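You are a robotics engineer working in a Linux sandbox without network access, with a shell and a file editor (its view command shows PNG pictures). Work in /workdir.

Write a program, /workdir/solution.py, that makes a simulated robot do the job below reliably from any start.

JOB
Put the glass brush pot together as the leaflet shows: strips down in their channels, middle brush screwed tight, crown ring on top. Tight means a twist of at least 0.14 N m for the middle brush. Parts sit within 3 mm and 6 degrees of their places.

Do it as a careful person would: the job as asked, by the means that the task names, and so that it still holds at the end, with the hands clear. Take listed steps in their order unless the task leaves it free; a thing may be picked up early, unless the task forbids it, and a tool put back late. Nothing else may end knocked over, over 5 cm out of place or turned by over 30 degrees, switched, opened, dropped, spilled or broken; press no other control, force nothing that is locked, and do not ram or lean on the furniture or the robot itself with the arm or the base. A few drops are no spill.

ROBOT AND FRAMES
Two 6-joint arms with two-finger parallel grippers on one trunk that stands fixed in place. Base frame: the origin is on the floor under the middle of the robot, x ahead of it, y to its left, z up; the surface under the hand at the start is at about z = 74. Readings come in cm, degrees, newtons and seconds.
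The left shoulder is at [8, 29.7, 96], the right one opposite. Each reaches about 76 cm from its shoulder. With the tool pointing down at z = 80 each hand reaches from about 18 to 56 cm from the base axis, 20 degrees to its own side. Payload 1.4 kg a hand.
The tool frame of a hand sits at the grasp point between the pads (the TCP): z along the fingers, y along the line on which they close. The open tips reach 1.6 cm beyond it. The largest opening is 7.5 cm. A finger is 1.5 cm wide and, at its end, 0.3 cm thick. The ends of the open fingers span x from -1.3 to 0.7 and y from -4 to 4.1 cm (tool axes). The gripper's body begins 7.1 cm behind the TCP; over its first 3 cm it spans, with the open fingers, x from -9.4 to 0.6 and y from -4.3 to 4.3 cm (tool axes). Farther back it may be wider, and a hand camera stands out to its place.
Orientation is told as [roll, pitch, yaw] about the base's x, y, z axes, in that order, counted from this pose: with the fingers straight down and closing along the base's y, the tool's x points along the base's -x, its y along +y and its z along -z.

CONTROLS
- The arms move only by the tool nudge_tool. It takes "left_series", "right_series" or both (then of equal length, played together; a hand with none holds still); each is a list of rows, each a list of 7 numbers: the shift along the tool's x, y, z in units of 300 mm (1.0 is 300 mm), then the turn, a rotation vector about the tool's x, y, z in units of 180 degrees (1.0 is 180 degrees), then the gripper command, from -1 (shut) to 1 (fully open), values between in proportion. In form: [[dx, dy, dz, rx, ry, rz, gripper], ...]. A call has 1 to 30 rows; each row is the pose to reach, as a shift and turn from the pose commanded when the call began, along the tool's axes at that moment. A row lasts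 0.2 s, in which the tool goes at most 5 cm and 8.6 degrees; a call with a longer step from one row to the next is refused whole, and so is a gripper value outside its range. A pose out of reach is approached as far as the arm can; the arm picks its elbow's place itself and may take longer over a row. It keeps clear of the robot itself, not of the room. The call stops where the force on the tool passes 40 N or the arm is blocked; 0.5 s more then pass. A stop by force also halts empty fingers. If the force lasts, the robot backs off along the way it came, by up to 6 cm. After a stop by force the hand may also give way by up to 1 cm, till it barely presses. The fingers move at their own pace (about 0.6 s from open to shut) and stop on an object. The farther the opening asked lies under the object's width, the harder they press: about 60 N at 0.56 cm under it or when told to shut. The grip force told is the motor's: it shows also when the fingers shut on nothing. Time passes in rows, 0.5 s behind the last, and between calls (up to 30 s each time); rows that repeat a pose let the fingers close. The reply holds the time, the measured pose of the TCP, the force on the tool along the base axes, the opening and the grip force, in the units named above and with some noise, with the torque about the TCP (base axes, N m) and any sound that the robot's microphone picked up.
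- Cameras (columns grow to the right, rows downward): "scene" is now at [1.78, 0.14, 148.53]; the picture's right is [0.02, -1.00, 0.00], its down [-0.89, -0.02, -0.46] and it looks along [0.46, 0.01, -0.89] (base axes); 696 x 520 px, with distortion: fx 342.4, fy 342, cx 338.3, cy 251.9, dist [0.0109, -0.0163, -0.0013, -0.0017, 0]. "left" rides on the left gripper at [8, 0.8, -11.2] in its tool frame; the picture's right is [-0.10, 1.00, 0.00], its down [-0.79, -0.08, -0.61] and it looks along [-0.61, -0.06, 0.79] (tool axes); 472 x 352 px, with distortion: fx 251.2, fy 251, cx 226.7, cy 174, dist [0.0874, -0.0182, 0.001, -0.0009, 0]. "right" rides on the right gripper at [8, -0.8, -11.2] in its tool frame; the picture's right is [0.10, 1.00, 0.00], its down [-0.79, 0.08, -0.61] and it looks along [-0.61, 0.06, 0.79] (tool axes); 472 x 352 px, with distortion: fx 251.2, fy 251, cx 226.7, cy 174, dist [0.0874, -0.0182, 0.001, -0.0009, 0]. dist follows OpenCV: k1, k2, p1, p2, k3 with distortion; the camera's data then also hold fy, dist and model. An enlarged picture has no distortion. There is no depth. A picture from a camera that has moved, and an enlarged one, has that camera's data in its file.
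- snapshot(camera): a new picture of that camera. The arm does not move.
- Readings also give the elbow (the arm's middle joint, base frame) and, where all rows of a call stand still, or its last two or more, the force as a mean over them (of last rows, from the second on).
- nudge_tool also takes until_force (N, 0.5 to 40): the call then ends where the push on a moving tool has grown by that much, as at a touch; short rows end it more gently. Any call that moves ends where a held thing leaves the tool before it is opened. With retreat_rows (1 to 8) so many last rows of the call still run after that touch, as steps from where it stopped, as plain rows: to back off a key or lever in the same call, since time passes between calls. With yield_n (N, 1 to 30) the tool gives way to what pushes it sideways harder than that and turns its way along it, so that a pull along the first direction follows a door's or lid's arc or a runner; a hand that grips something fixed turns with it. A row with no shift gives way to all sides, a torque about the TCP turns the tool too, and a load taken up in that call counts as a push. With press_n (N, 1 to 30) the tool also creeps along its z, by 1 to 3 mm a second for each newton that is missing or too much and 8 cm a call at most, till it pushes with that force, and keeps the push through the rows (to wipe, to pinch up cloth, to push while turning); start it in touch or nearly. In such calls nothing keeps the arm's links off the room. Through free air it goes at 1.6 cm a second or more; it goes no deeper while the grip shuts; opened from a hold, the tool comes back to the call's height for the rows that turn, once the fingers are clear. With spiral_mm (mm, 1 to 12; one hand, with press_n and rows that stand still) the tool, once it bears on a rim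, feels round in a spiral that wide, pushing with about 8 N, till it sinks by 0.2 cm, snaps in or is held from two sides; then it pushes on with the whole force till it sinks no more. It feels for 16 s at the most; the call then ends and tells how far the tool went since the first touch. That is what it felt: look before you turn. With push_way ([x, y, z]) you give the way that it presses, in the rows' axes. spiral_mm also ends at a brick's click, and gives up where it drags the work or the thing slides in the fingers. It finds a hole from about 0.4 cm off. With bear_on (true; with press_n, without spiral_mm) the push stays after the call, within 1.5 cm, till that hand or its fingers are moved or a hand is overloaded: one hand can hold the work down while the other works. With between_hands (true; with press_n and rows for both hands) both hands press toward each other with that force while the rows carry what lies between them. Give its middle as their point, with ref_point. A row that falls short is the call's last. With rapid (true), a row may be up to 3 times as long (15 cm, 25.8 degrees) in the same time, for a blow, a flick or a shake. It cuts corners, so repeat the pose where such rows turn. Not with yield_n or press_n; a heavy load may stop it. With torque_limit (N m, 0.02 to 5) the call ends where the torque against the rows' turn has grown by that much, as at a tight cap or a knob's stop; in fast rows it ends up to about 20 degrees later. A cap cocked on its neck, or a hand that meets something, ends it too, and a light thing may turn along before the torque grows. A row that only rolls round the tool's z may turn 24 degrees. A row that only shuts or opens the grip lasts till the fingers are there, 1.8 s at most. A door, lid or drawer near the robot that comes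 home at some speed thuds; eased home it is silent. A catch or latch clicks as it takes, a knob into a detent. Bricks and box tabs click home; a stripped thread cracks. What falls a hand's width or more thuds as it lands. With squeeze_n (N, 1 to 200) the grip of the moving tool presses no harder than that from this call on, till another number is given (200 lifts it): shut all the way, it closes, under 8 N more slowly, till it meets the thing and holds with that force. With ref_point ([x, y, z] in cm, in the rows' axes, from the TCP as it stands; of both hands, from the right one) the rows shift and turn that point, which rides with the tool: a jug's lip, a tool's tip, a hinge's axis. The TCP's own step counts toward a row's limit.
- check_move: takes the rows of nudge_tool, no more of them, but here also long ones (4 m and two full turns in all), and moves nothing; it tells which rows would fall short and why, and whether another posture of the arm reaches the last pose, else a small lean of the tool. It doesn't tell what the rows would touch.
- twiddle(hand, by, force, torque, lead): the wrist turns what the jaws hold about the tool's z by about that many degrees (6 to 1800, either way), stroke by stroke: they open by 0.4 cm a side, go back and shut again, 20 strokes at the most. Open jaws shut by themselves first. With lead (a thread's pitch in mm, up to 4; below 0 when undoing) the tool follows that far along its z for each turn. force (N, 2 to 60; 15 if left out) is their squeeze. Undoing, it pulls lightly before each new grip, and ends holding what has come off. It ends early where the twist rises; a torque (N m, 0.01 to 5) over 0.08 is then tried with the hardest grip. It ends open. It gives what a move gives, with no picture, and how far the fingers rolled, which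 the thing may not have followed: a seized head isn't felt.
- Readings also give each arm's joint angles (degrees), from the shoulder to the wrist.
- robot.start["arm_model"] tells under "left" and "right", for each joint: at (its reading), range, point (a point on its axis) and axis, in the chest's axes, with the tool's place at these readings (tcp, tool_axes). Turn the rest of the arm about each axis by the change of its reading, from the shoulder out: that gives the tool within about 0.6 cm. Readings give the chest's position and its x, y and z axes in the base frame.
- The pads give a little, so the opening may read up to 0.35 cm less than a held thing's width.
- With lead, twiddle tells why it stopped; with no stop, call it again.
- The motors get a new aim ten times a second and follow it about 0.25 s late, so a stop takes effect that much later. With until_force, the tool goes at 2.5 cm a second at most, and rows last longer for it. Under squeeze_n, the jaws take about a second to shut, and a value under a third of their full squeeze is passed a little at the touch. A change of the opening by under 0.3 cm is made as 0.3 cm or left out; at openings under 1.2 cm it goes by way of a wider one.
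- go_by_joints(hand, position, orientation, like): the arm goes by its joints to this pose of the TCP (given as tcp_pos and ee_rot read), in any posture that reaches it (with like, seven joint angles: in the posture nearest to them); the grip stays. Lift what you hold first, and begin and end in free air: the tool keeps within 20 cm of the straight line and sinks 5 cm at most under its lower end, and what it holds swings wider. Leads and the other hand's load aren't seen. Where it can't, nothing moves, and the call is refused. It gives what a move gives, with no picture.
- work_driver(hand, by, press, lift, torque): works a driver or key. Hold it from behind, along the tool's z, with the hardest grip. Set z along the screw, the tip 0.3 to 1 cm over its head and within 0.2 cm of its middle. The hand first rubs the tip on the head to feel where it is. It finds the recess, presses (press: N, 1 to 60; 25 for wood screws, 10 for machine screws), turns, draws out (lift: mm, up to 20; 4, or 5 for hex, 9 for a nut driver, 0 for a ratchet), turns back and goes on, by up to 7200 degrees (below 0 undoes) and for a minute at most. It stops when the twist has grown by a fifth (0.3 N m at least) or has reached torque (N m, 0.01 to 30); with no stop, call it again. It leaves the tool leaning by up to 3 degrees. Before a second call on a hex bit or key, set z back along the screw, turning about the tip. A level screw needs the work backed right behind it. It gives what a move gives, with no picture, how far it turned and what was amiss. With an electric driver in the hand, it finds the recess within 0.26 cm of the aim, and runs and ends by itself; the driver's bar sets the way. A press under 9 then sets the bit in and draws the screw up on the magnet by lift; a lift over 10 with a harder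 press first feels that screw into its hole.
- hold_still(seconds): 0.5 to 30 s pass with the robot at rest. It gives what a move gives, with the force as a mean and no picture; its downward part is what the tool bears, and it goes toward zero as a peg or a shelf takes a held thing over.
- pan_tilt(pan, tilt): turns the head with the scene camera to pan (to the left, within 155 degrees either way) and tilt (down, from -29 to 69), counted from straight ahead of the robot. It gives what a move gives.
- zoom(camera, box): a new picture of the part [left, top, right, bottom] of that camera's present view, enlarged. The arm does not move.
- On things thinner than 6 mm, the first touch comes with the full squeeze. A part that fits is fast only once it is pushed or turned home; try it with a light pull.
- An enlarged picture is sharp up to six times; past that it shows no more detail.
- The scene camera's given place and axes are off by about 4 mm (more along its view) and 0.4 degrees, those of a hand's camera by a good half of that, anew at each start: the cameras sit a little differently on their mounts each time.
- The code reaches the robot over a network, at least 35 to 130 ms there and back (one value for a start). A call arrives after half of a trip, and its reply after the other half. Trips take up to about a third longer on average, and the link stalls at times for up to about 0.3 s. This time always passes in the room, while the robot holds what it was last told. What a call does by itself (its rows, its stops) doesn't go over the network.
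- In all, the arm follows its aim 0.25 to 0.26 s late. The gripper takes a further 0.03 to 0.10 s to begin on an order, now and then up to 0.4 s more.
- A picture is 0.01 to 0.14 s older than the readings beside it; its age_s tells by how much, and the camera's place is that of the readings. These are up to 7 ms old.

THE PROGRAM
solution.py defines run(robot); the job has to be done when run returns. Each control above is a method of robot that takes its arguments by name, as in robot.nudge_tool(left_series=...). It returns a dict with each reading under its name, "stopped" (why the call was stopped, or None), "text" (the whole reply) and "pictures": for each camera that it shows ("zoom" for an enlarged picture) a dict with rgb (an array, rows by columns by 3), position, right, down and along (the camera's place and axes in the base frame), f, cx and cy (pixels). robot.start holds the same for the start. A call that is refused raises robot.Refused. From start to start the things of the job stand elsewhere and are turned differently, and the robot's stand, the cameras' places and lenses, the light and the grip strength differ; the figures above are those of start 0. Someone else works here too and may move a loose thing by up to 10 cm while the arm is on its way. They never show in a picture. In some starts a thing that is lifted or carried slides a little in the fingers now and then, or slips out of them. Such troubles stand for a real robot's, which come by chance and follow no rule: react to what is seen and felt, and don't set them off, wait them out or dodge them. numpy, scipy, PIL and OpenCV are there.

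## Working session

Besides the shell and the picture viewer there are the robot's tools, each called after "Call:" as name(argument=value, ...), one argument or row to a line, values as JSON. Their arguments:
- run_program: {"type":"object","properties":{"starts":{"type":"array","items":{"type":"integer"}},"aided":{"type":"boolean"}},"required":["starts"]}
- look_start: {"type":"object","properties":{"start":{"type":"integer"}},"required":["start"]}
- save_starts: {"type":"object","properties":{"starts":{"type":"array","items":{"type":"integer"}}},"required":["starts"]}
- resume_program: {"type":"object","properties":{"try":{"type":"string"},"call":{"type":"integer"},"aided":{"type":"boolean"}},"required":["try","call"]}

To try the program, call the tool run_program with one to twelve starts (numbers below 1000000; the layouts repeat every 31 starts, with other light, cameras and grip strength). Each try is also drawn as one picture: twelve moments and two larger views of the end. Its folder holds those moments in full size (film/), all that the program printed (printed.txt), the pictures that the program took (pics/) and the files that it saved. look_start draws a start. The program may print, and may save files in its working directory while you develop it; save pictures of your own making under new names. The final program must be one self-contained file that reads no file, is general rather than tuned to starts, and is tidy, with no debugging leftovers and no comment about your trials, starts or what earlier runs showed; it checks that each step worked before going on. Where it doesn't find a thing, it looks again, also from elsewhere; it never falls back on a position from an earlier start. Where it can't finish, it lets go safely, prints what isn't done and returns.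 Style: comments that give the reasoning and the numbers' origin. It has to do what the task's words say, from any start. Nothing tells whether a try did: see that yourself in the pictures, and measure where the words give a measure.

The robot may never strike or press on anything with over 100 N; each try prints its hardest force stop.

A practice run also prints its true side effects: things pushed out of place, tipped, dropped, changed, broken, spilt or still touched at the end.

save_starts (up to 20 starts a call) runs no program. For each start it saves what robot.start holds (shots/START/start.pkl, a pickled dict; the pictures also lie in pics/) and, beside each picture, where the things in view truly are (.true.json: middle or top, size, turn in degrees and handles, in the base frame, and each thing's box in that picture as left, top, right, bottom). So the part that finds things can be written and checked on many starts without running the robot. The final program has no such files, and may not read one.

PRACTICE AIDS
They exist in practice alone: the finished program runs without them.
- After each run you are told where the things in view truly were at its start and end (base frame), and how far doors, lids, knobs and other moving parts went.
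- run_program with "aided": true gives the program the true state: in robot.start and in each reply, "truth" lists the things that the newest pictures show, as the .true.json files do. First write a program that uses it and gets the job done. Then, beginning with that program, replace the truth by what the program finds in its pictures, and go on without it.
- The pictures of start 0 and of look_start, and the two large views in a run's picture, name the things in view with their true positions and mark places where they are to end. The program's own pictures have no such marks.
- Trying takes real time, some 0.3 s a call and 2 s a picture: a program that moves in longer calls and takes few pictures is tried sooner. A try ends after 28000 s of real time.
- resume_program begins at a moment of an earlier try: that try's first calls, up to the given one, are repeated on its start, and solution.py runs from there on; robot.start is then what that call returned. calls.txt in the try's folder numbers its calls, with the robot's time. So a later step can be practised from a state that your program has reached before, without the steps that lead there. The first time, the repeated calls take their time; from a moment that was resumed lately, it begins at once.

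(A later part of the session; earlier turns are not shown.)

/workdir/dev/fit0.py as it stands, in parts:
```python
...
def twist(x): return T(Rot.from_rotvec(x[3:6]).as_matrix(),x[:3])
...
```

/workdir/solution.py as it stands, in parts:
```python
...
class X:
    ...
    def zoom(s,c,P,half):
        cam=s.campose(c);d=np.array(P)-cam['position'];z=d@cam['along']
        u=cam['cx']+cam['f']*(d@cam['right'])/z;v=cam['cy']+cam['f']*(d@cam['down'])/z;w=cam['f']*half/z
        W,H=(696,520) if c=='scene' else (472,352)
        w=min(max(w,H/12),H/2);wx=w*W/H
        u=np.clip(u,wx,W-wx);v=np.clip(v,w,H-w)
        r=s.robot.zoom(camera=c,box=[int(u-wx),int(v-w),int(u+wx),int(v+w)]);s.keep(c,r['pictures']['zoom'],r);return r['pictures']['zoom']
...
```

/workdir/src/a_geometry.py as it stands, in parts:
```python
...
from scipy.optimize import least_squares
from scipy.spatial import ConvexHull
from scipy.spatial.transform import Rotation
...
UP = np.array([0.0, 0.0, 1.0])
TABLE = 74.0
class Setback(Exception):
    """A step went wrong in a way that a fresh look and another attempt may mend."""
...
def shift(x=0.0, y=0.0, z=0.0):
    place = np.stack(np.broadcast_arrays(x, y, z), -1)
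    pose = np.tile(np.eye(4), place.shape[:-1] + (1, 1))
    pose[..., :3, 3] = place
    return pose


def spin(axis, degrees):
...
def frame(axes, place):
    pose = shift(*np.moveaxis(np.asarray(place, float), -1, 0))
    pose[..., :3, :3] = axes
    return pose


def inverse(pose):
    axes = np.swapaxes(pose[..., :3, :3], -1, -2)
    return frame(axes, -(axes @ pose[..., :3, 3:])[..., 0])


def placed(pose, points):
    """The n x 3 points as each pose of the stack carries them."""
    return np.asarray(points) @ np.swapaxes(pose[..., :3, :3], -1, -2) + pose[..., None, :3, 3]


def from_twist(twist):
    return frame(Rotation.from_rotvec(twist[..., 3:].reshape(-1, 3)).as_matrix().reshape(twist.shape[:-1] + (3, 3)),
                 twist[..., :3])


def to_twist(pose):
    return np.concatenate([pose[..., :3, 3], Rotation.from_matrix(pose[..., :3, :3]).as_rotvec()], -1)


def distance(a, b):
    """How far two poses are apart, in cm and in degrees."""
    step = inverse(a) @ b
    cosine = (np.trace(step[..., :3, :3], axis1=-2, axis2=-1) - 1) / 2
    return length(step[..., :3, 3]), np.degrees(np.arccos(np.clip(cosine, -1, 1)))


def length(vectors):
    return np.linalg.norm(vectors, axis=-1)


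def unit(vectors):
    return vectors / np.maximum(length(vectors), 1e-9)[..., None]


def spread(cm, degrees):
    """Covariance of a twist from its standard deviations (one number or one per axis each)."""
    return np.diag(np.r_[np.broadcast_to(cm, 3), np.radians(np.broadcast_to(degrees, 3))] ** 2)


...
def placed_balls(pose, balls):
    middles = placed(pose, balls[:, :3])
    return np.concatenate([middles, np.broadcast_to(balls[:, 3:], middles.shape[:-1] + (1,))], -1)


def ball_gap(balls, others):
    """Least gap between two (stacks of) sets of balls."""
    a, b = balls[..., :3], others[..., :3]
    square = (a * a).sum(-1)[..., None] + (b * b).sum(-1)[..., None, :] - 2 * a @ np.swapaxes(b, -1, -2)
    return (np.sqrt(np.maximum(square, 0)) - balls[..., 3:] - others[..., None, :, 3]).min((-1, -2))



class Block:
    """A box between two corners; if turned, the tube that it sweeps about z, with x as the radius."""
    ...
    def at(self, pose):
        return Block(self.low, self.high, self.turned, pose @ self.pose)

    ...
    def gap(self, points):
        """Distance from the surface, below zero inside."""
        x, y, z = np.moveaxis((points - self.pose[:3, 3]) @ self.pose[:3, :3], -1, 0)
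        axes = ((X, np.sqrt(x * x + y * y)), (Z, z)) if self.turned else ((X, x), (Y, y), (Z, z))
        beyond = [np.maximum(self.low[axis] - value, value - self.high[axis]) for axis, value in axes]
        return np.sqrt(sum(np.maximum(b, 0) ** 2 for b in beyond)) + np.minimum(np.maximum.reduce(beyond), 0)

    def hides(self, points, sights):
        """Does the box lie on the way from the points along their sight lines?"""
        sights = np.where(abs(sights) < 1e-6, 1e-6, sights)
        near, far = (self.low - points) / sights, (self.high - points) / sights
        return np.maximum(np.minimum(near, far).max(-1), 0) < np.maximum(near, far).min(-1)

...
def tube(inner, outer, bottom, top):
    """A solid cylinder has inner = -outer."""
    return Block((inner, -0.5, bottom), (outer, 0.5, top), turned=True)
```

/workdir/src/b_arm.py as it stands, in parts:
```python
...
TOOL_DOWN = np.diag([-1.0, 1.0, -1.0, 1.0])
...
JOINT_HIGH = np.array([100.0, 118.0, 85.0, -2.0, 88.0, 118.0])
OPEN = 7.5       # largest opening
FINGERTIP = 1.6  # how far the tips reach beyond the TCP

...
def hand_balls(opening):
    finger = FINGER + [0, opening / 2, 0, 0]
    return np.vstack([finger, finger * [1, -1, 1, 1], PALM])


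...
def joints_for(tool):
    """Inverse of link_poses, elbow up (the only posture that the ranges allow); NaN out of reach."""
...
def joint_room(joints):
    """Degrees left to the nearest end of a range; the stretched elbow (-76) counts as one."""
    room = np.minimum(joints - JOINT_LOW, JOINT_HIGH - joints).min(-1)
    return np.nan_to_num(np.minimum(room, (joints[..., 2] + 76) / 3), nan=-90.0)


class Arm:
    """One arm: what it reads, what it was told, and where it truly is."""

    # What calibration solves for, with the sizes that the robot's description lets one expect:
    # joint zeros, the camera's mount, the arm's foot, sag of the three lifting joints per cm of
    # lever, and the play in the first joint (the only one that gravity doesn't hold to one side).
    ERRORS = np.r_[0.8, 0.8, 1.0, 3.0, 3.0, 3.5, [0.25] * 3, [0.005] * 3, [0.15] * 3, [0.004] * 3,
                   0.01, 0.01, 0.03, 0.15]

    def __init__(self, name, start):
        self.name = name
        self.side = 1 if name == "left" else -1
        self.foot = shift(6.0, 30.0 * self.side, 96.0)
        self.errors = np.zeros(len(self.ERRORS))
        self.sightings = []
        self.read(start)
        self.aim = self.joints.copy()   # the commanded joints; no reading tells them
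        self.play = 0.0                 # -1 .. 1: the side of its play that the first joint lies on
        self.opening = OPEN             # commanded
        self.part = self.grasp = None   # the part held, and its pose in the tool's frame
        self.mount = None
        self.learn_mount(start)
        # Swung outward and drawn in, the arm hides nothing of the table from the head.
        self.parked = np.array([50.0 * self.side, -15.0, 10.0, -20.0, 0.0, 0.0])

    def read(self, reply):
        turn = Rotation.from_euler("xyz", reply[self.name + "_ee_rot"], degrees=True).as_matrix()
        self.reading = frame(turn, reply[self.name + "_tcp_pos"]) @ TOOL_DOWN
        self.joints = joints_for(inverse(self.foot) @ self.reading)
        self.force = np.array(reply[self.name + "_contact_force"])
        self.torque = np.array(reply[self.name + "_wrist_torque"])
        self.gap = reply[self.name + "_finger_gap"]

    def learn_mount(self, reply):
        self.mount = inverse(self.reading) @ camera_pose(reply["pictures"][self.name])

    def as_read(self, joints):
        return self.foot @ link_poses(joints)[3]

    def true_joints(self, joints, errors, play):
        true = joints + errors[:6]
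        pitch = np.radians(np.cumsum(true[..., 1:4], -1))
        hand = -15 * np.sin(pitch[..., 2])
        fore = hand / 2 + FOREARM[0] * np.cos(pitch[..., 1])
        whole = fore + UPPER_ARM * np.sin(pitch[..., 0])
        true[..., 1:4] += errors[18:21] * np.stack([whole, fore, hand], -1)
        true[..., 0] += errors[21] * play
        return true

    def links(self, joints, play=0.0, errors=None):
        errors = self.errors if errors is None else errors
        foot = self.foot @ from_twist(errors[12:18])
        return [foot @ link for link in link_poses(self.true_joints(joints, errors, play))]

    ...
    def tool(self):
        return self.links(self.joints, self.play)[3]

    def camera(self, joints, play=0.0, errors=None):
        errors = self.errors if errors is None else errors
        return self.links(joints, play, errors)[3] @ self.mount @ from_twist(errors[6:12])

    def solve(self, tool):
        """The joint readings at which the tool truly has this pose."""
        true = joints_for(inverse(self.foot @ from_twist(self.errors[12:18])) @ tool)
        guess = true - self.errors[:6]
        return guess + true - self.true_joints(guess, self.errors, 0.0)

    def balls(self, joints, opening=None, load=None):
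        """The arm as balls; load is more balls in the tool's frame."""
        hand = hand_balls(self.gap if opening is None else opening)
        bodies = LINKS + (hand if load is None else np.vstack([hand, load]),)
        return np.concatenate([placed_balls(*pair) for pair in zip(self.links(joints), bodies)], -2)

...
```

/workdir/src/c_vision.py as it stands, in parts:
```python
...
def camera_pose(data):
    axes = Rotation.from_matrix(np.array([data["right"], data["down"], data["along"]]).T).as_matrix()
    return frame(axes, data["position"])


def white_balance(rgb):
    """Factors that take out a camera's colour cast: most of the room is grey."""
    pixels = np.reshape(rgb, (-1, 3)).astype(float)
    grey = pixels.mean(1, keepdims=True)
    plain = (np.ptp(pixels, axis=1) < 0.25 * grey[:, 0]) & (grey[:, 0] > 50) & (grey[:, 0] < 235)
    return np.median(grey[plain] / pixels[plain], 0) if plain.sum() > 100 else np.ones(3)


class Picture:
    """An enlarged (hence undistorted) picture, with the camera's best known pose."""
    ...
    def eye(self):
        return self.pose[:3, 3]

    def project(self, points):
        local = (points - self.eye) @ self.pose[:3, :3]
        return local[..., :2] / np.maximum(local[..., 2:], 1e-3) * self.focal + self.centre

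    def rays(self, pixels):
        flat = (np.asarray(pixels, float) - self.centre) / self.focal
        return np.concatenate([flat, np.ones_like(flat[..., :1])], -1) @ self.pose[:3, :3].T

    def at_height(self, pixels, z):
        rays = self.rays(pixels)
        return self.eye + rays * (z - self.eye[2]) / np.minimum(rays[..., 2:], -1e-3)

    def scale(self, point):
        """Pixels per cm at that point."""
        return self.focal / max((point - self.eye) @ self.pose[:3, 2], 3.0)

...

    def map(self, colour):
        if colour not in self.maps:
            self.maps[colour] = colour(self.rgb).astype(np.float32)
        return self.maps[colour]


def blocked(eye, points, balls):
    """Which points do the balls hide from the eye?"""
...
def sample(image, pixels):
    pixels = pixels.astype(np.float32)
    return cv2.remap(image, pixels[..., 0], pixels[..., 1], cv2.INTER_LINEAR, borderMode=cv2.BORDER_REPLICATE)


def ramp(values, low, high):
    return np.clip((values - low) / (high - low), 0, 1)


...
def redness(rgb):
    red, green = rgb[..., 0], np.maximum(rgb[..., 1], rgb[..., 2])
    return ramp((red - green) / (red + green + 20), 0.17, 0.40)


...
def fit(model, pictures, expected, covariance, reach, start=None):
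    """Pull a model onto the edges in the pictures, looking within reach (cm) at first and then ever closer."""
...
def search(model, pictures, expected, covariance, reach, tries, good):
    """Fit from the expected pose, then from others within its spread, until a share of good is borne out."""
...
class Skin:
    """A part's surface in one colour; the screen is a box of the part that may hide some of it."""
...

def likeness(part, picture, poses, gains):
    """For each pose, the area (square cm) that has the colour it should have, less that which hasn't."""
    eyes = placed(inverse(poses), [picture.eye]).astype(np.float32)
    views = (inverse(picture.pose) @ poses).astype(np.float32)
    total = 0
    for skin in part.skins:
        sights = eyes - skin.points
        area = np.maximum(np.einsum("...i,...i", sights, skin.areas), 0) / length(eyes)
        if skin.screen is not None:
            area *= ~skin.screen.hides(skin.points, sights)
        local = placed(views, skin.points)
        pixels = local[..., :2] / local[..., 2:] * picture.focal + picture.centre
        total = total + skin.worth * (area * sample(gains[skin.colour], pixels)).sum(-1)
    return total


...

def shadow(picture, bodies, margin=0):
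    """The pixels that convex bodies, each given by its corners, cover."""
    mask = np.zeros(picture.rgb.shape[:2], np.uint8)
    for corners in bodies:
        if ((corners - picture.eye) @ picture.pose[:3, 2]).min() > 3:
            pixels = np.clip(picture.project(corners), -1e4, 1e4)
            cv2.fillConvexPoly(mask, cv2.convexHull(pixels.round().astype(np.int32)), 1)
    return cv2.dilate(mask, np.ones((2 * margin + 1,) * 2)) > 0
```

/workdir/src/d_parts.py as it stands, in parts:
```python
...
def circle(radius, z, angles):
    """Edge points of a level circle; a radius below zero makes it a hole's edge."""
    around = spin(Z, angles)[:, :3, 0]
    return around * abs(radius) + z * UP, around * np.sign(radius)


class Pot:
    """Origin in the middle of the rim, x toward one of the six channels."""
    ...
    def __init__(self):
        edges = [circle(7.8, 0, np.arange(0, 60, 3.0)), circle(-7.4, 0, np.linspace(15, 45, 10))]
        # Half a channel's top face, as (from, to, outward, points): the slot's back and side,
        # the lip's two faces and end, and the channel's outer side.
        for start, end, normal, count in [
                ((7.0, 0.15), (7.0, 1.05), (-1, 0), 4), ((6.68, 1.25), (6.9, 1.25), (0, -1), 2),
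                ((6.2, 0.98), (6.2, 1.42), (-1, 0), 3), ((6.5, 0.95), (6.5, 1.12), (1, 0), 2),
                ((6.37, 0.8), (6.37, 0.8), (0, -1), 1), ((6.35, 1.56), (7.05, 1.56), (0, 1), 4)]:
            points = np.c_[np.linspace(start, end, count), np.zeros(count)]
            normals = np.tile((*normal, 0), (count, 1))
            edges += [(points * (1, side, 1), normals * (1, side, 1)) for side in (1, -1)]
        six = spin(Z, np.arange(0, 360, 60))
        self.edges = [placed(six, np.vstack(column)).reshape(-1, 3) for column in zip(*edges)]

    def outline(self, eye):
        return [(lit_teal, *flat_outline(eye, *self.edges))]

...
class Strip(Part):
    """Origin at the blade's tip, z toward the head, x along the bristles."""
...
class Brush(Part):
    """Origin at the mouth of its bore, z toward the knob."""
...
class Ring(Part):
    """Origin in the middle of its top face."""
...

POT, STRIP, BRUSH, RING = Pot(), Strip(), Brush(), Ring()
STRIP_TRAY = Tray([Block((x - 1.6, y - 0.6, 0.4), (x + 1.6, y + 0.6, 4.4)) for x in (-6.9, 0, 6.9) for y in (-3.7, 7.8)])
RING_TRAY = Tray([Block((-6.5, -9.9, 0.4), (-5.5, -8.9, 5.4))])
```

View /workdir/view/a.png

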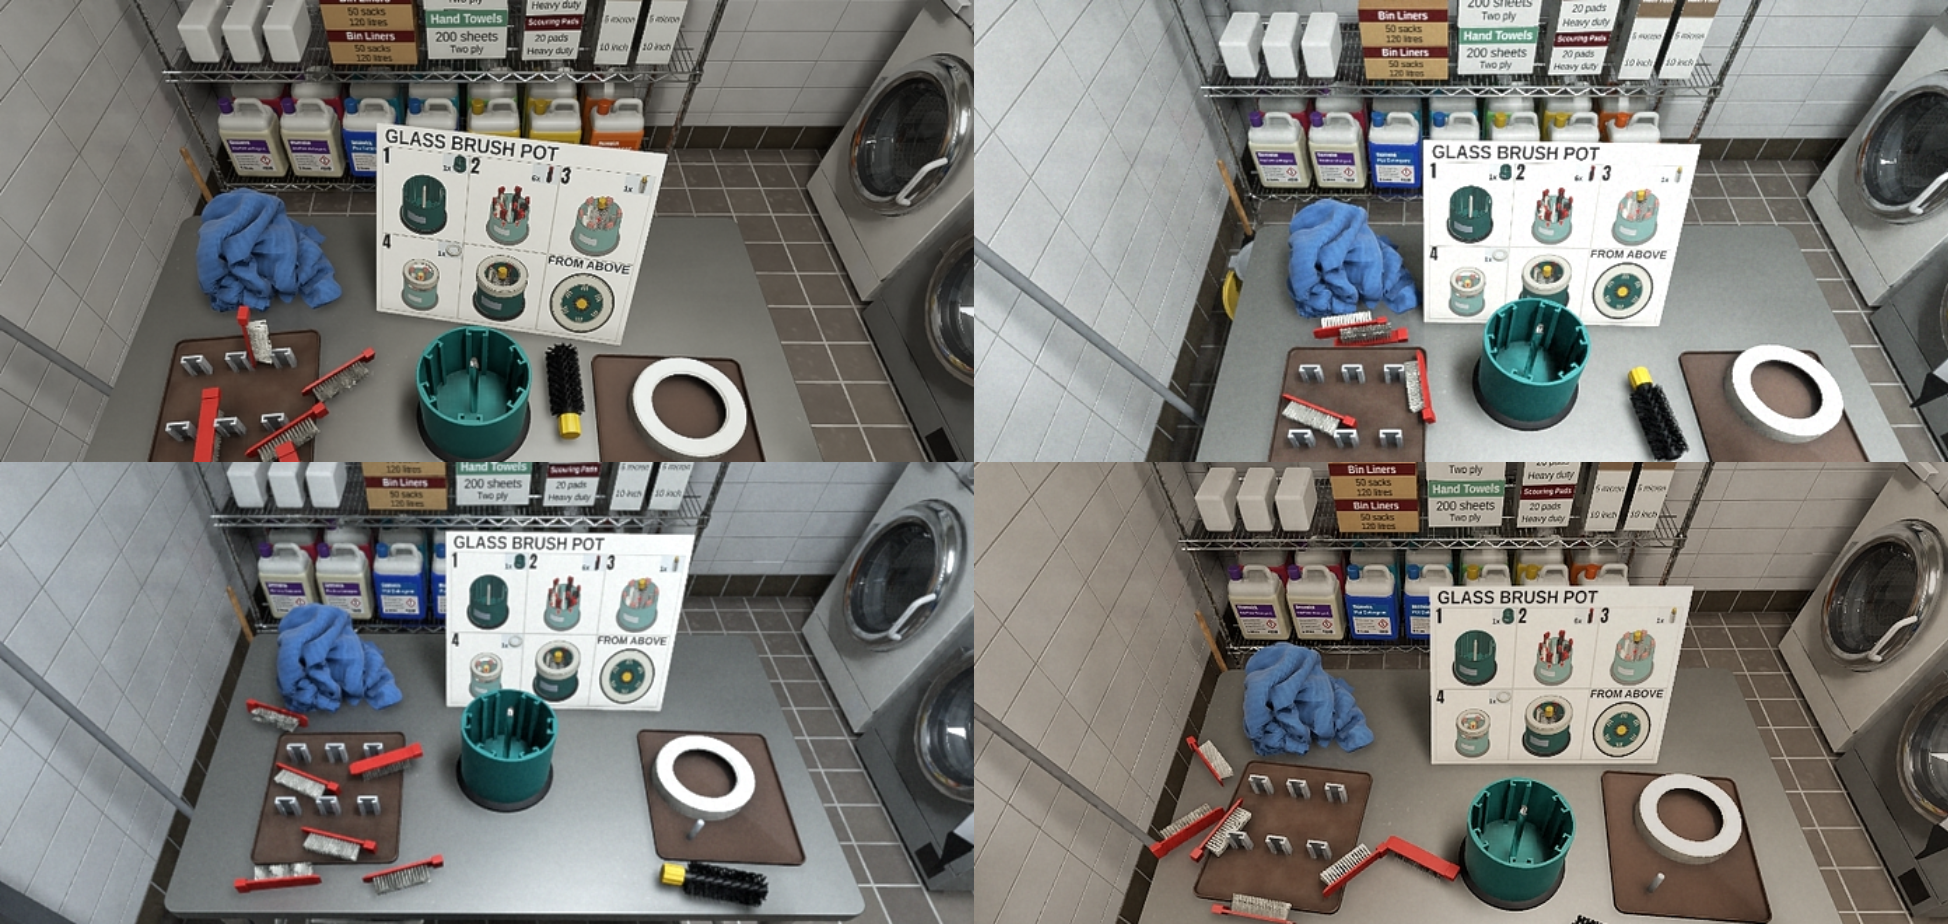

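```bash
cd /workdir; python - <<'E'
s=open('/workdir/src/c_vision.py').read()
s=s.replace('''    red, green = rgb[..., 0], np.maximum(rgb[..., 1], rgb[..., 2])
    return ramp((red - green) / (red + green + 20), 0.17, 0.40)''','''    red, green = rgb[..., 0], np.maximum(rgb[..., 1], rgb[..., 2])
    glossy = ramp(red - green, 42, 75) * (rgb[..., 1] < 1.25 * rgb[..., 2])
    return np.maximum(ramp((red - green) / (red + green + 20), 0.17, 0.40), glossy)''')
i=s.index('def likeness(');j=s.index('def shadow(')
s=s[:i]+'''class Evidence:
    """What some pictures say for and against a part's being somewhere.

    unknown holds, per picture, the pixels that other things cover and that say nothing.
    """

    def __init__(self, part, pictures, unknown):
        self.part, self.pictures, self.unknown = part, pictures, unknown
        self.gains = []
        self.soften(0)

    def soften(self, cm):
        """Blurred evidence draws a search from farther off."""
        self.gains = []
        for picture, unknown in zip(self.pictures, self.unknown):
            for skin in self.part.skins:
                gain = np.where(unknown, -0.15, 2 * picture.map(skin.colour) - 1).astype(np.float32)
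                gain[[0, -1]] = gain[:, [0, -1]] = -0.15
                if cm:
                    middle = picture.at_height(picture.size / 2, TABLE)
                    gain = cv2.GaussianBlur(gain, (0, 0), cm * picture.scale(middle)) + 0.3
                self.gains.append((picture, skin, gain))

    def likeness(self, poses):
        """For each pose, the square cm that have the colour they should have, less those that haven't."""
        total = 0
        for picture, skin, gain in self.gains:
            eyes = placed(inverse(poses), [picture.eye]).astype(np.float32)
            sights = eyes - skin.points
            area = np.maximum(np.einsum("...i,...i", sights, skin.areas), 0) / length(eyes)
            if skin.screen is not None:
                area *= ~skin.screen.hides(skin.points, sights)
            local = placed((inverse(picture.pose) @ poses).astype(np.float32), skin.points)
            pixels = local[..., :2] / np.maximum(local[..., 2:], 1) * picture.focal + picture.centre
            total = total + skin.worth * (area * sample(gain, pixels)).sum(-1)
        return total / len(self.pictures)

    def hunt(self, where, seeds=3000, climbers=50):
        """Likely poses, the best first: many are thrown on the part's colour, and the better ones climb."""
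        random = np.random.default_rng(0)
        part, picture, skin = self.part, self.pictures[0], self.part.skins[0]
        rows, columns = np.nonzero((picture.map(skin.colour) > 0.5) & where & ~self.unknown[0])
        if len(rows) < 10:
            return []
        poses = spin(Z, random.uniform(*part.headings, seeds)) @ random.choice(part.rests, seeds)
        poses[:, 2, 3] = part.floor - placed(poses, part.corners)[..., 2].min(-1)
        anchors = placed(poses, random.choice(skin.points, seeds)[:, None])[:, 0]
        poses[:, :3, 3] += picture.at_height(random.choice(np.c_[columns, rows], seeds), anchors[:, 2:]) - anchors
        self.soften(0.2)
        poses = poses[np.argsort(-self.likeness(poses))[:climbers]]
        for step in range(16):
            if step == 7:
                self.soften(0)
            twists = random.normal(size=(len(poses), 14, 6)) * part.strides * 0.88 ** step
            twists *= random.random(twists.shape) < 0.5
            twists[:, 0] = 0
            trials = poses[:, None] @ shift(*part.middle) @ from_twist(twists) @ shift(*-part.middle)
            # One picture can't tell the depth, so the part is slid along the sight line till it
            # rests on the table. Two can, and it need only stay above the table.
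            height = placed(trials, part.corners)[..., 2].min(-1) - part.floor
            drop = height if len(self.pictures) == 1 else np.minimum(height + 0.3, 0)
            sights = placed(trials, [part.middle])[..., 0, :] - picture.eye
            trials[..., :3, 3] -= sights * (drop / sights[..., 2])[..., None]
            scores = self.likeness(trials.reshape(-1, 4, 4)).reshape(len(poses), -1)
            order = np.argsort(-scores.max(1))
            poses = trials[order, scores.argmax(1)[order]]
        return list(poses)


'''+s[j:]
open('/workdir/src/c_vision.py','w').write(s)

s=open('/workdir/src/d_parts.py').read()
s=s.replace('''POT, STRIP, BRUSH, RING = Pot(), Strip(), Brush(), Ring()''','''class Leaflet(Part):
    """A white board that leans back; origin in the middle of its foot, y away from the reader."""
    LEAN = spin(X, -27.5)
    blocks = [Block((-21, 0, 0), (21, 0.5, 29.7)).at(LEAN)]
    rests = np.eye(4)[None]
    headings = (-130, -50)
    strides = np.array([3.0, 3.0, 0.0, 0.0, 0.0, 0.1])

    def __init__(self):
        super().__init__()
        beside = [Block((-21, 0, -3), (21, 0.01, -0.5)), Block((-24, 0, 0), (-21.5, 0.01, 15)),
                  Block((21.5, 0, 0), (24, 0.01, 15))]
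        self.skins = [Skin(whiteness, self.blocks, 2.0),
                      Skin(whiteness, [block.at(self.LEAN) for block in beside], 2.0, worth=-1.0)]


POT, STRIP, BRUSH, RING, LEAFLET = Pot(), Strip(), Brush(), Ring(), Leaflet()''')
s=s.replace('''        self.edges = [placed(six, np.vstack(column)).reshape(-1, 3) for column in zip(*edges)]
''','''        self.edges = [placed(six, np.vstack(column)).reshape(-1, 3) for column in zip(*edges)]
        self.rim = circle(7.8, 0, np.arange(0, 360, 30))[0]
        self.corners = tube(0, 7.8, self.FLOOR, 0).corners()
''')
open('/workdir/src/d_parts.py','w').write(s)

s=open('/workdir/src/b_arm.py').read()
s=s.replace('''        self.sightings = []
        self.read(start)
        self.aim = self.joints.copy()   # the commanded joints; no reading tells them
        self.play = 0.0                 # -1 .. 1: the side of its play that the first joint lies on
''','''        self.sightings = []
        self.joints = None
        self.play = 0.0                 # -1 .. 1: the side of its play that the first joint lies on
        self.read(start)
        self.aim = self.joints.copy()   # the commanded joints; no reading tells them
''')
s=s.replace('''        self.mount = None
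        self.learn_mount(start)
''','''        self.mount = inverse(self.as_read(self.joints)) @ camera_pose(start["pictures"][name])
''')
s=s.replace('''        self.reading = frame(turn, reply[self.name + "_tcp_pos"]) @ TOOL_DOWN
        self.joints = joints_for(inverse(self.foot) @ self.reading)
''','''        joints = joints_for(inverse(self.foot) @ frame(turn, reply[self.name + "_tcp_pos"]) @ TOOL_DOWN)
        if self.joints is not None:
            self.play = np.clip(self.play + (joints[0] - self.joints[0]) / PLAY, -1, 1)
        self.joints = joints
''')
s=s.replace('''    def learn_mount(self, reply):
        self.mount = inverse(self.reading) @ camera_pose(reply["pictures"][self.name])

''','')
s=s.replace("true[..., 0] += errors[21] * play","true[..., 0] -= (PLAY + errors[21]) * play")
s=s.replace("FINGERTIP = 1.6 ","PLAY = 0.13      # the first joint truly lags its reading by about this much, either way\nFINGERTIP = 1.6 ")
s=s.replace('''    ERRORS = np.r_[0.8, 0.8, 1.0, 3.0, 3.0, 3.5, [0.25] * 3, [0.005] * 3, [0.15] * 3, [0.004] * 3,
                   0.01, 0.01, 0.03, 0.15]''','''    ERRORS = np.r_[0.8, 0.8, 1.0, 3.0, 3.0, 3.5, [0.25] * 3, [0.005] * 3, [0.35] * 3, [0.004] * 3,
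                   0.01, 0.01, 0.03, 0.08]''')
open('/workdir/src/b_arm.py','w').write(s)
s=open('/workdir/src/a_geometry.py').read()
s=s.replace("from scipy.spatial import ConvexHull","from scipy.sparse.csgraph import dijkstra\nfrom scipy.spatial import ConvexHull")
s=s.replace('''def distance(a, b):''','''def between(a, b, shares):
    """Poses on the straight way from a to b."""
    return a @ from_twist(np.multiply.outer(shares, to_twist(inverse(a) @ b)))


def distance(a, b):''')
open('/workdir/src/a_geometry.py','w').write(s)
E
cat > src/e_rig.py <<'E'

# ---------------------------------------------------------------- what stands where

PLATE = Block((-20, -41, 60), (16.5, 41, 89.3))  # the robot's own, on which its arms stand
MAST = tube(-5, 5, 89, 160)


class Thing:
    """A part at a place."""

    def __init__(self, part, pose, covariance=None):
        self.part, self.pose, self.covariance = part, pose, covariance
        self.failures = 0
        self.seen_in = None  # the wide picture that it was found in

    @property
    def blocks(self):
        return [block.at(self.pose) for block in self.part.blocks]

    @property
    def corners(self):
        return placed(self.pose, self.part.corners)


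class Bench:
    """All that is known of the table."""

    def __init__(self):
        self.pot = None
        self.furniture = []  # trays and leaflet
        self.cloth = []      # blocks
        self.loose = []
        self.seated = []

    def blocks(self, without=None):
        things = ([self.pot] if self.pot else []) + self.furniture + self.loose + self.seated
        return [PLATE, MAST] + self.cloth + [b for thing in things if thing is not without for b in thing.blocks]

    def covered(self, picture, without=None):
        """The pixels in which nothing new is to be looked for."""
        bodies = [PLATE.corners(), self.pot.corners]
        for thing in self.furniture:
            bodies += [block.at(thing.pose).corners() for block in getattr(thing.part, "fittings", thing.part.blocks)]
        for thing in self.loose + self.seated:
            if thing is not without:
                bodies += [block.corners() for block in thing.blocks]
        return shadow(picture, bodies, 1) | picture.hidden()


def room(blocks, balls):
    """Least gap between (a stack of) sets of balls and the blocks or the table."""
    middles = balls[..., :3].astype(np.float32)
    gaps = middles[..., 2] - TABLE
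    for block in blocks:
        gaps = np.minimum(gaps, block.gap(middles))
    return (gaps - balls[..., 3]).min(-1)


# ---------------------------------------------------------------- moving and looking

class Rig:
    """The robot: its cameras, and the moves of its arms."""

    def __init__(self, robot, bench):
        self.robot, self.bench = robot, bench
        self.left, self.right = self.arms = Arm("left", robot.start), Arm("right", robot.start)
        self.lenses = robot.start["pictures"]
        self.balances = {name: white_balance(lens["rgb"]) for name, lens in self.lenses.items()}
        self.head = camera_pose(self.lenses["scene"])
        self.random = np.random.default_rng(0)

    def other(self, arm):
        return self.right if arm is self.left else self.left

    def bodies(self, arms):
        return np.vstack([arm.balls(arm.joints, load=arm.load) for arm in arms])

    def picture(self, arm, points, margin):
        """An enlarged picture of the points, by the arm's camera or (arm is None) the head's."""
        name, pose = (arm.name, arm.camera(arm.joints, arm.play)) if arm else ("scene", self.head)
        lens = self.lenses[name]
        size = np.array(np.shape(lens["rgb"])[1::-1])
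        local = placed(inverse(pose), points)
        depth = np.maximum(local[:, 2:], 3)
        flat = np.clip(np.vstack([local[:, :2] - margin, local[:, :2] + margin]) / np.vstack([depth, depth]), -1.1, 1.1)
        square = (flat ** 2).sum(1, keepdims=True)
        pixels = flat * (1 + lens["dist"][0] * square + lens["dist"][1] * square ** 2) * lens["f"]
        pixels = np.clip(pixels + (lens["cx"], lens["cy"]), 0, size)
        half = size * np.clip((np.ptp(pixels, axis=0) / size).max(), 1 / 6, 1) / 2
        middle = np.clip((pixels.min(0) + pixels.max(0)) / 2, half, size - half)
        box = [int(value) for value in np.r_[middle - half, middle + half]]
        data = self.robot.zoom(camera=name, box=box)["pictures"]["zoom"]
        picture = Picture(data, pose, self.balances[name], np.vstack([a.balls(a.joints) for a in self.arms]))
        if arm:
            picture.joints, picture.play = arm.joints, arm.play
        return picture

    def take(self, reply):
        for arm in self.arms:
            arm.read(reply)
        return reply

    def send(self, arm, path, **options):
        """Follow a path of joint angles in one call, and tell why it stopped early, if it did."""
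        twists = to_twist(inverse(arm.as_read(arm.aim)) @ arm.as_read(np.asarray(path)))
        grip = 2 * arm.opening / OPEN - 1
        rows = [[*(twist[:3] / 30), *(twist[3:] / np.pi), grip] for twist in twists]
        reply = self.take(self.robot.nudge_tool(**{arm.name + "_series": np.round(rows, 6).tolist()}, **options))
        # After a stop the robot takes back its command to about where the hand is.
        arm.aim = arm.joints.copy() if reply["stopped"] else np.array(path[-1])
        return reply["stopped"]

    def glide(self, arm, way, pace, **options):
        """Ease along a way (joints for shares from 0 to 1), at most pace cm and twice as many degrees a row."""
        poses = arm.as_read(way(np.linspace(0, 1, 21)))
        cm, degrees = distance(poses[:-1], poses[1:])
        if np.isnan(cm).any():
            raise Setback("the way is out of reach")
        rows = int(20 * np.pi / 2 * max(cm.max() / min(pace, 4.5), degrees.max() / min(2 * pace, 7.8))) + 2
        path = way((1 - np.cos(np.pi * np.arange(1, rows + 1) / rows)) / 2)
        for piece in np.array_split(np.vstack([path, path[-1:]]), rows // 27 + 1):
            stopped = self.send(arm, piece, **options)
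            if stopped:
                return stopped
        return None

    def line(self, arm, tool, pace=2.0, **options):
        """Straight to a true pose of the tool, keeping up the lead that the command has over the joints."""
        start, lead = arm.links(arm.joints)[3], arm.aim - arm.joints
        return self.glide(arm, lambda shares: arm.solve(between(start, tool, shares)) + lead, pace, **options)

    def reach(self, arm, tool, tolerance=0.1, pace=2.0):
        """Go straight there, and then lead the soft joints on till the readings have arrived."""
        stopped = self.line(arm, tool, pace)
        for _ in range(5):
            cm, degrees = distance(arm.tool, tool)
            if stopped or cm > 1.5:
                raise Setback(f"the {arm.name} arm is held back ({stopped})")
            if max(cm, degrees / 5) < tolerance:
                break
            stopped = self.send(arm, [arm.aim + arm.solve(tool, arm.play) - arm.joints] * 2)

    def grip(self, arm, opening, **options):
        arm.opening = float(np.clip(opening, 0, OPEN))
        self.send(arm, [arm.aim] * 2, **options)

    def clearance(self, arm, joints, blocks, opening=None, load=None, other=True):
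        """For each posture, the least gap to the blocks, to the arm's own links and to the other arm."""
        balls = arm.balls(joints, opening, load)
        gaps = np.minimum(room(blocks, balls), ball_gap(balls[..., :6, :], balls[..., 11:, :]) + 1)
        return np.minimum(gaps, ball_gap(balls, self.bodies([self.other(arm)]))) if other else gaps

    def travel(self, arm, goal, margin=2.5, blocks=None):
        """Go to a posture round all obstacles, in legs that are straight in the joints."""
        blocks = self.bench.blocks() if blocks is None else blocks
        for stop in self.route(arm, goal, margin, blocks):
            start = arm.aim.copy()
            stopped = self.glide(arm, lambda shares: start + np.outer(shares, stop - start), 3.5 if arm.part else 4.5)
            if stopped:
                raise Setback(f"the {arm.name} arm was stopped on its way ({stopped})")

    def route(self, arm, goal, margin, blocks):
        """The shortest way over a net of postures, whose legs are tested only when they are needed."""
        ends = np.array([arm.joints, goal])
        if abs(ends[0] - ends[1]).max() < 0.5:
            return []

        def gaps(joints):
            return self.clearance(arm, joints, blocks, load=arm.load)

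        # An end may lie nearer to things than the margin; the gap asked for then grows from there.
        end_gaps, end_tools = gaps(ends) - 0.15, arm.as_read(ends)

        def is_clear(joints):
            cm, degrees = distance(end_tools[:, None], arm.as_read(joints))
            return gaps(joints) >= np.minimum((end_gaps[:, None] + 0.12 * cm + 0.02 * degrees).min(0), margin)

        def leg_is_clear(a, b):
            return is_clear(np.linspace(a, b, int(abs(a - b) @ REACH_PER_DEGREE / 2.5) + 3)).all()

        if leg_is_clear(*ends):
            return [goal]
        for count in (40, 150):
            steps = self.random.normal(0, 4, (count, 1, 3)) + self.random.uniform(0, 16, (count, 1, 1)) * UP
            near = joints_for(inverse(arm.foot) @ shift(*np.moveaxis(steps, -1, 0)) @ end_tools).reshape(-1, 6)
            mixed = ends[0] + self.random.random((2 * count, 6)) * (ends[1] - ends[0])
            nodes = np.vstack([near, mixed + self.random.normal((0, -15, -10, 0, 0, 0), 22, mixed.shape)])
            nodes = nodes[joint_room(nodes) > 3]
            nodes = np.vstack([ends, nodes[is_clear(nodes)]])
            costs = length((nodes[:, None] - nodes) * REACH_PER_DEGREE) + 6
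            costs[0, 1] = costs[1, 0] = np.inf
            passed = set()
            for _ in range(2 * count):
                before, way = dijkstra(costs, indices=1, return_predecessors=True)[1], [0]
                while way[-1] not in (1, -9999):
                    way.append(before[way[-1]])
                if way[-1] != 1:
                    break
                for a, b in zip(way, way[1:]):
                    if (a, b) not in passed and not leg_is_clear(nodes[a], nodes[b]):
                        costs[a, b] = costs[b, a] = np.inf
                        break
                    passed.add((a, b))
                else:
                    return nodes[way[1:]]
        raise Setback(f"no free way for the {arm.name} arm")

    def park(self, margin=2.5, blocks=None):
        # The hand that is farther out on its own side goes first, and leaves room for the other.
        for arm in sorted(self.arms, key=lambda arm: -arm.side * arm.tool[Y, 3]):
            self.travel(arm, arm.parked, margin, blocks)

    def viewpoints(self, arm, points, cm, elevation):
        """Random postures from which the arm's camera sees most of the points past its own fingers.

        Gives the postures, the camera's places and the share of the points seen.
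        """
        def draw(low, high):
            return self.random.uniform(low, high, 5000)

        cameras = (shift(*points.mean(0)) @ spin(Z, draw(0, 360)) @ spin(Y, 90 + draw(*elevation)) @ shift(z=-draw(*cm))
                   @ spin(Z, draw(0, 360)) @ spin(X, draw(-22, 0)) @ spin(Y, draw(-20, 20)))
        joints = arm.solve(cameras @ inverse(arm.mount))
        reached = joint_room(joints) > 5
        joints, cameras = joints[reached], cameras[reached]
        local = placed(inverse(cameras), points)
        # The picture reaches 41 degrees to the sides and 33 up and down.
        seen = (abs(local[..., :2]) < local[..., 2:] * (0.82, 0.62)).all(-1)
        fingers = placed_balls(inverse(arm.mount), hand_balls(arm.gap))
        seen &= ~blocked(np.zeros(3), local.reshape(-1, 3), fingers).reshape(seen.shape)
        shares = seen.mean(1)
        good = shares > 0.75 * shares.max(initial=1e-3)
        return joints[good], cameras[good, :3, 3], shares[good]

    def go_to_best(self, arm, postures, scores, margin, blocks, in_view=None):
        """Go to the best posture that is in the clear and leaves the head its view of some points."""
        postures = postures[np.argsort(-scores)[:250]]
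        postures = postures[self.clearance(arm, postures, blocks) > margin]
        if in_view is not None:
            hiding = [blocked(self.head[:3, 3], in_view, balls + [0, 0, 0, 0.5]).any() for balls in arm.balls(postures)]
            postures = postures[np.argsort(hiding, kind="stable")]
        for posture in postures[:3]:
            try:
                self.route(arm, posture, margin, blocks)
            except Setback:
                continue
            return self.travel(arm, posture, margin, blocks)
        raise Setback(f"the {arm.name} camera finds no place to look from")
E
python - <<'E'
s=open('/workdir/src/b_arm.py').read()
s=s.replace("OPEN = 7.5 ","REACH_PER_DEGREE = np.array([1.0, 0.9, 0.7, 0.5, 0.45, 0.25])  # cm that each joint moves the hand at most\nOPEN = 7.5 ")
s=s.replace('''    def solve(self, tool):''','''    def solve(self, tool, play=0.0):''').replace("self.true_joints(guess, self.errors, 0.0)","self.true_joints(guess, self.errors, play)")
s=s.replace("hand = hand_balls(self.gap if opening is None else opening)","hand = hand_balls(self.gap if opening is None else opening)")
open('/workdir/src/b_arm.py','w').write(s)
s=open('/workdir/src/c_vision.py').read()
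s=s.replace('''    def map(self, colour):''','''    def hidden(self):
        """The pixels that the robot covers."""
        mask = np.zeros(self.rgb.shape[:2], np.uint8)
        for ball in self.blockers:
            if (ball[:3] - self.eye) @ self.pose[:3, 2] > ball[3] + 1.5:
                centre = np.clip(self.project(ball[:3]), -1e4, 1e4).astype(int)
                cv2.circle(mask, tuple(centre.tolist()), int(ball[3] * self.scale(ball[:3])), 1, -1)
        return mask > 0

    def map(self, colour):''')
open('/workdir/src/c_vision.py','w').write(s)
E
cat > src/f_survey.py <<'E'

# ---------------------------------------------------------------- calibrating and finding things

def area(near, far, right, left, top=TABLE + 4):
    return Block((near, right, TABLE), (far, left, top))


# All that the arms can reach of the table, and its two halves, which overlap by a strip's length.
TABLE_AREA, LEFT_AREA, RIGHT_AREA = area(15, 100, -68, 64), area(15, 80, -14, 64), area(15, 76, -68, 2)
# Until all things are known, the arms stay above the tallest of them, the brush on its peg.
UNEXPLORED = area(15, 100, -75, 70, top=TABLE + 14)


def largest_patch(mask):
    count, labels, stats, _ = cv2.connectedComponentsWithStats(cv2.morphologyEx(np.uint8(mask), cv2.MORPH_OPEN, np.ones((3, 3))))
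    if count < 2:
        return np.zeros((0, 2))
    return np.argwhere(labels == 1 + stats[1:, cv2.CC_STAT_AREA].argmax())[:, ::-1]


def turn_onto(direction, target, point):
    """The least turn about a point that takes one direction onto another."""
    turn = Rotation.align_vectors([target], [direction])[0].as_matrix()
    return frame(turn, point - turn @ point)


class Surveyor:
    """Fills the bench with what the cameras find."""

    def __init__(self, rig):
        self.rig, self.bench = rig, rig.bench

    def settle_in(self):
        """Find the pot and the furniture, and calibrate the head's camera and both arms on the pot."""
        rig = self.rig
        for arm in rig.arms:
            rig.grip(arm, OPEN)
        rig.park(blocks=[PLATE, MAST, UNEXPLORED])
        for pan, tilt in ((0, 58), (15, 50), (-15, 64)):
            rig.robot.pan_tilt(pan=pan, tilt=tilt)
            rig.head = camera_pose(rig.robot.snapshot(camera="scene")["pictures"]["scene"])
            if self.find_pot():
                break
        else:
            raise Setback("the pot isn't to be seen")
        self.find_furniture()
        for arm in rig.arms:
            self.calibrate(arm)

    def find_pot(self):
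        rig = self.rig
        wide = rig.picture(None, TABLE_AREA.corners(), 0)
        patch = largest_patch(wide.map(tealness) > 0.5)
        if len(patch) < 500:
            return False
        x, y, _ = wide.at_height(patch.mean(0), Pot.RIM + Pot.FLOOR / 2)
        rough = shift(x, y, Pot.RIM)
        close = rig.picture(None, placed(rough, POT.rim), 2.0)
        found = max((fit(POT, [close], rough @ spin(Z, turn), spread((1, 1, 0.5), (0.6, 0.6, 8)), 1.0)
                     for turn in range(0, 60, 12)), key=lambda found: found.share)
        if found.share < 0.75:
            return False
        # The pot stands level at a known height, and that corrects the camera's given pose.
        correction = turn_onto(found.pose[:3, 2], UP, close.eye)
        correction[Z, 3] += Pot.RIM - (correction @ found.pose)[Z, 3]
        rig.head = correction @ rig.head
        self.bench.pot = Thing(POT, correction @ found.pose)
        return True

    def find_furniture(self):
        bench = self.bench
        wide = self.rig.picture(None, TABLE_AREA.corners(), 0)
        x, y, _ = bench.pot.pose[:3, 3]
        behind = shadow(wide, [area(x + 10, x + 45, y - 30, y + 30, TABLE + 20).corners()])
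        poses = Evidence(LEAFLET, [wide], [bench.covered(wide)]).hunt(behind, 1000, 12)
        bench.furniture += [Thing(LEAFLET, pose) for pose in poses[:1]]
        for tray, side in ((STRIP_TRAY, area(22, 75, y + 10, 55)), (RING_TRAY, area(22, 75, -62, y - 10))):
            picture = self.rig.picture(None, side.corners(), 3)
            unknown = bench.covered(picture) | (picture.map(redness) > 0.5)
            for pose in Evidence(tray, [picture], [unknown]).hunt(shadow(picture, [side.corners()]), 1500, 20)[:1]:
                bench.furniture.append(Thing(tray, fit(tray, [picture], pose, spread((1, 1, 0.02), (0.05, 0.05, 3)), 0.8).pose))
        cloth = largest_patch((wide.map(blueness) > 0.5) & shadow(wide, [TABLE_AREA.corners()]))
        if len(cloth) > 500:
            # A heap: low at its hem, and about 9 cm high from 5 cm farther in.
            low, high = np.percentile(wide.at_height(cloth, TABLE + 1.5)[:, :2], (1.5, 98.5), axis=0)
            bench.cloth = [area(low[X] + inset, high[X] - inset, low[Y] + inset, high[Y] - inset, TABLE + height)
                           for inset, height in ((1, 2), (3, 5), (6, 9))]

    def calibrate(self, arm):
        """Look at the pot from seven postures, each as unlike the earlier ones as can be."""
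        rig, pot = self.rig, self.bench.pot
        blocks = self.bench.blocks() + [UNEXPLORED]
        visited = []
        while len(arm.sightings) < 7:
            if len(visited) == 12:
                raise Setback(f"the {arm.name} camera doesn't make out the pot")
            postures, _, shares = rig.viewpoints(arm, placed(pot.pose, POT.rim), (24, 40), (38, 80))
            # The first looks are the most uncertain: they keep farther off, with the wrist straight.
            early = len(arm.sightings) < 2
            novelty = length((postures[:, None] - np.array(visited or [arm.joints])) * (1, 1, 1, 1, 1, 0.6)).min(1)
            scores = 100 * shares + (-abs(postures[:, 4:]).sum(1) / 3 if not visited else novelty)
            rig.go_to_best(arm, postures, scores, 5.0 if early else 3.5, blocks)
            visited.append(arm.joints)
            picture = rig.picture(arm, pot.corners, 5.0) if early else rig.picture(arm, placed(pot.pose, POT.rim), 2.5)
            self.sight_pot(arm, picture)
        rig.travel(arm, arm.parked, blocks=blocks)

    def sight_pot(self, arm, picture):
        """Fit the pot in a hand camera's picture. That calibrates the arm, and tells the camera's true pose."""
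        pot, known = self.bench.pot.pose, len(arm.sightings)
        expected = pot
        if known < 2:
            patch = largest_patch(picture.map(tealness) > 0.5)
            outline = np.argwhere(shadow(picture, [self.bench.pot.corners]))[:, ::-1]
            if len(patch) < 500 or len(outline) < 500:
                return None
            expected = turn_onto(*unit(picture.rays([outline.mean(0), patch.mean(0)])), picture.eye) @ pot
        cm, degrees = (1.0, 3.0) if known < 3 else (0.5, 1.5) if known < 7 else (0.25, 0.7)
        found = search(POT, [picture], expected, spread(cm, degrees), 1.2 * cm, 25, 0.8)
        if found.share < 0.65 or found.counts[0] < 100:
            return None
        arm.calibrate(picture, pot, found.pose, found.covariance)
        return pot @ inverse(found.pose) @ picture.pose

    def update(self, part, count):
        """See to it that the bench knows where this many loose parts of the kind lie, or as many as are seen."""
        rig, bench = self.rig, self.bench
        rig.park()
        self.forget(part, None)
        for side in (LEFT_AREA, RIGHT_AREA)[::1 if part is STRIP else -1]:
            wide = rig.picture(None, side.corners(), 0)
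            wide.side = side
            self.forget(part, wide)
            if self.gather(part, count, wide, side):
                return

    def forget(self, part, wide):
        pass

    def gather(self, part, count, wide, side):
        """Look for parts in a wide picture, and examine each; tell whether there are enough now."""
        bench = self.bench
        where = shadow(wide, [side.corners()])
        for _ in range(count + 2):
            if sum(thing.part is part for thing in bench.loose) >= count:
                return True
            evidence = Evidence(part, [wide], [bench.covered(wide)])
            poses = evidence.hunt(where)
            if not poses or evidence.likeness(poses[0][None])[0] < 3:
                return False
            thing = self.examine(Thing(part, poses[0]))
            thing.seen_in = wide
            bench.loose.append(thing)
        return False

    def examine(self, rough):
        """One picture leaves depth and slant open, and a strip's ends look alike: look from two sides."""
        rig, bench, part = self.rig, self.bench, rough.part
        middle = placed(rough.pose, [part.middle])[0]
        arm = rig.left if middle[Y] > -3 else rig.right
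        points = placed(rough.pose, part.balls[:, :3])
        postures, eyes, shares = rig.viewpoints(arm, points[::3], (28, 42), (35, 85))
        apart = np.degrees(np.arccos(unit(eyes - middle) @ unit(rig.head[:3, 3] - middle)))
        sights = np.linspace(middle, eyes, 12, axis=1)[:, 1:]
        open_view = room(bench.blocks(), np.concatenate([sights, np.zeros_like(sights[..., :1])], -1))
        scores = (40 * shares - abs(apart - 45) / 2 + 6 * np.minimum(open_view, 1.5) - length(eyes - middle) / 2
                  - abs(postures - arm.joints) @ REACH_PER_DEGREE / 15)
        rig.go_to_best(arm, postures, scores, 2.0, bench.blocks() + [UNEXPLORED], points)
        pictures = [rig.picture(camera, rough.corners, 3.0) for camera in (None, arm)]
        return self.locate(rough, pictures)

    def locate(self, rough, pictures):
        part = rough.part
        evidence = Evidence(part, pictures, [self.bench.covered(picture) for picture in pictures])
        poses = evidence.hunt(shadow(pictures[0], [rough.corners]))
        found = fit(part, pictures, poses[0], spread(0.5, (5, 5, 15)), 0.5)
        return Thing(part, found.pose, found.covariance)
E
cat > dev/wrap.py <<'E'

# ---- development wrapper
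import pickle, time as _time
np.set_printoptions(precision=2,suppress=True,linewidth=160)
_LOG=[];_T0=_time.time();_C0=_time.process_time();_STATE={'calls':0,'truth':None}
def say(*a):
    line=f'[{_STATE["calls"]} {_time.time()-_T0:.0f}s cpu{_time.process_time()-_C0:.0f}] '+' '.join(str(x) for x in a)
    open('trace.txt','a').write(line+'\n')
def _pack(p): return dict(rgb=p.raw,f=p.focal,cx=p.centre[0],cy=p.centre[1],pose=p.pose.copy(),balance=p.balance,blockers=p.blockers,joints=p.joints,play=p.play,n=p.n)
_pinit=Picture.__init__
def _init(self,data,pose,balance,blockers):
    _pinit(self,data,pose,balance,blockers);self.raw=cv2.imencode('.png',np.asarray(data['rgb']))[1];self.balance=balance;self.n=_STATE['calls']
Picture.__init__=_init
def keep(kind,**kw):
    with open('log.pkl','ab') as f: pickle.dump(dict(kind=kind,n=_STATE['calls'],truth=_STATE['truth'],**kw),f)
class _Proxy:
    def __init__(s,r): s._r=r;s.start=r.start;s.Refused=r.Refused
    def __getattr__(s,name):
        f=getattr(s._r,name)
        def g(**kw):
            r=f(**kw);_STATE['calls']+=1
            if r.get('truth'): _STATE['truth']=r['truth']
            extra=[l for l in r['text'].split('\n') if l.strip() and l.split(':')[0] not in r and 'allow a turn' not in l and 'pics/' not in l and not l.startswith(('chest','head pan'))]
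            if name not in('zoom','snapshot') and (r.get('stopped') or extra): say('   !',name,r.get('stopped'),' | '.join(extra)[:300])
            _STATE['last']=r
            return r
        return g
_cal=Arm.calibrate
def _calibrate(self,picture,pot,seen,cov):
    before=to_twist(inverse(pot)@seen);_cal(self,picture,pot,seen,cov)
    after=to_twist(inverse(pot)@self.camera(picture.joints,picture.play)@inverse(picture.pose)@seen)
    say('cal',self.name,len(self.sightings),'q',picture.joints.round(),'before',before[:3],np.degrees(before[3:]),'after',after[:3],np.degrees(after[3:]))
Arm.calibrate=_calibrate
def _things(ts): return [(_name(t.part),t.pose.copy()) for t in ts]
def _name(p): return [k for k in('POT','STRIP','BRUSH','RING','LEAFLET','STRIP_TRAY','RING_TRAY') if globals()[k] is p][0]
def _bench(b): return dict(pot=b.pot.pose,furniture=_things(b.furniture),cloth=[(c.low,c.high) for c in b.cloth],loose=_things(b.loose),seated=_things(b.seated))
_loc=Surveyor.locate
def _locate(self,rough,pictures):
    t=_loc(self,rough,pictures)
    keep('locate',part=_name(rough.part),rough=rough.pose,pictures=[_pack(p) for p in pictures],bench=_bench(self.bench),pose=t.pose if t else None)
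    say('located',_name(rough.part),None if t is None else (placed(t.pose,[t.part.middle])[0],t.pose[:3,2],t.pose[:3,0]))
    return t
Surveyor.locate=_locate
E
cat > dev/e5.py <<'E'
def run(robot):
    bench=Bench();rig=Rig(_Proxy(robot),bench);sv=Surveyor(rig)
    sv.settle_in()
    for a in rig.arms: say(a.name,a.errors)
    sv.update(STRIP,6);sv.update(BRUSH,1);sv.update(RING,1)
    keep('end',bench=_bench(bench),errors=[a.errors for a in rig.arms],sightings=[a.sightings for a in rig.arms],head=rig.head)
    say('done')
E
cat > mk.sh <<'E'
#!/bin/bash
cat src/[a-z]_*.py "$@" > solution.py; python -c "import solution"
E
chmod +x mk.sh; ./mk.sh dev/wrap.py dev/e5.py
```

```text
(no output)
```

Call:
run_program(
  starts=[0],
  aided=true,
)

```text
start 0: the program ran to its end; ended at 244 s after 93 calls; force stops 0; side effects: none; picture: runs/011_start0/film.png
truly, at the start (base frame, cm): brush pot middle [41.4, 1.9, 82.1], turned 83.0 degrees; brush strip middle [34.2, 29.6, 75.5], turned -11.0 degrees; brush strip middle [51.4, 45.3, 75.1], turned -67.0 degrees; brush strip middle [24.8, 14.1, 75.7], turned -112.0 degrees; brush strip middle [29.8, 33.4, 75.9], turned -172.0 degrees; brush strip middle [60.5, 27.2, 75.6], turned 179.0 degrees; brush strip middle [37.0, 45.0, 75.1], turned 109.0 degrees; crown ring middle [49.0, -35.4, 75.9], turned -70.0 degrees; middle brush middle [25.4, -21.5, 76.5], turned -11.0 degrees; strip tray middle [42.6, 26.8, 76.2], turned -84.0 degrees
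truly, at the end (base frame, cm): brush pot middle [41.4, 1.9, 82.1], turned 83.0 degrees; brush strip middle [34.2, 29.6, 75.5], turned -11.0 degrees; brush strip middle [51.4, 45.3, 75.1], turned -67.0 degrees; brush strip middle [24.8, 14.1, 75.7], turned -112.0 degrees; brush strip middle [29.8, 33.4, 75.9], turned -172.0 degrees; brush strip middle [60.5, 27.2, 75.6], turned 179.0 degrees; brush strip middle [37.0, 45.0, 75.1], turned 109.0 degrees; crown ring middle [49.0, -35.4, 75.9], turned -70.0 degrees; middle brush middle [25.4, -21.5, 76.5], turned -11.0 degrees; ring tray middle [47.9, -36.7, 76.7], turned -92.0 degrees; strip tray middle [42.6, 26.8, 76.2], turned -84.0 degrees
```

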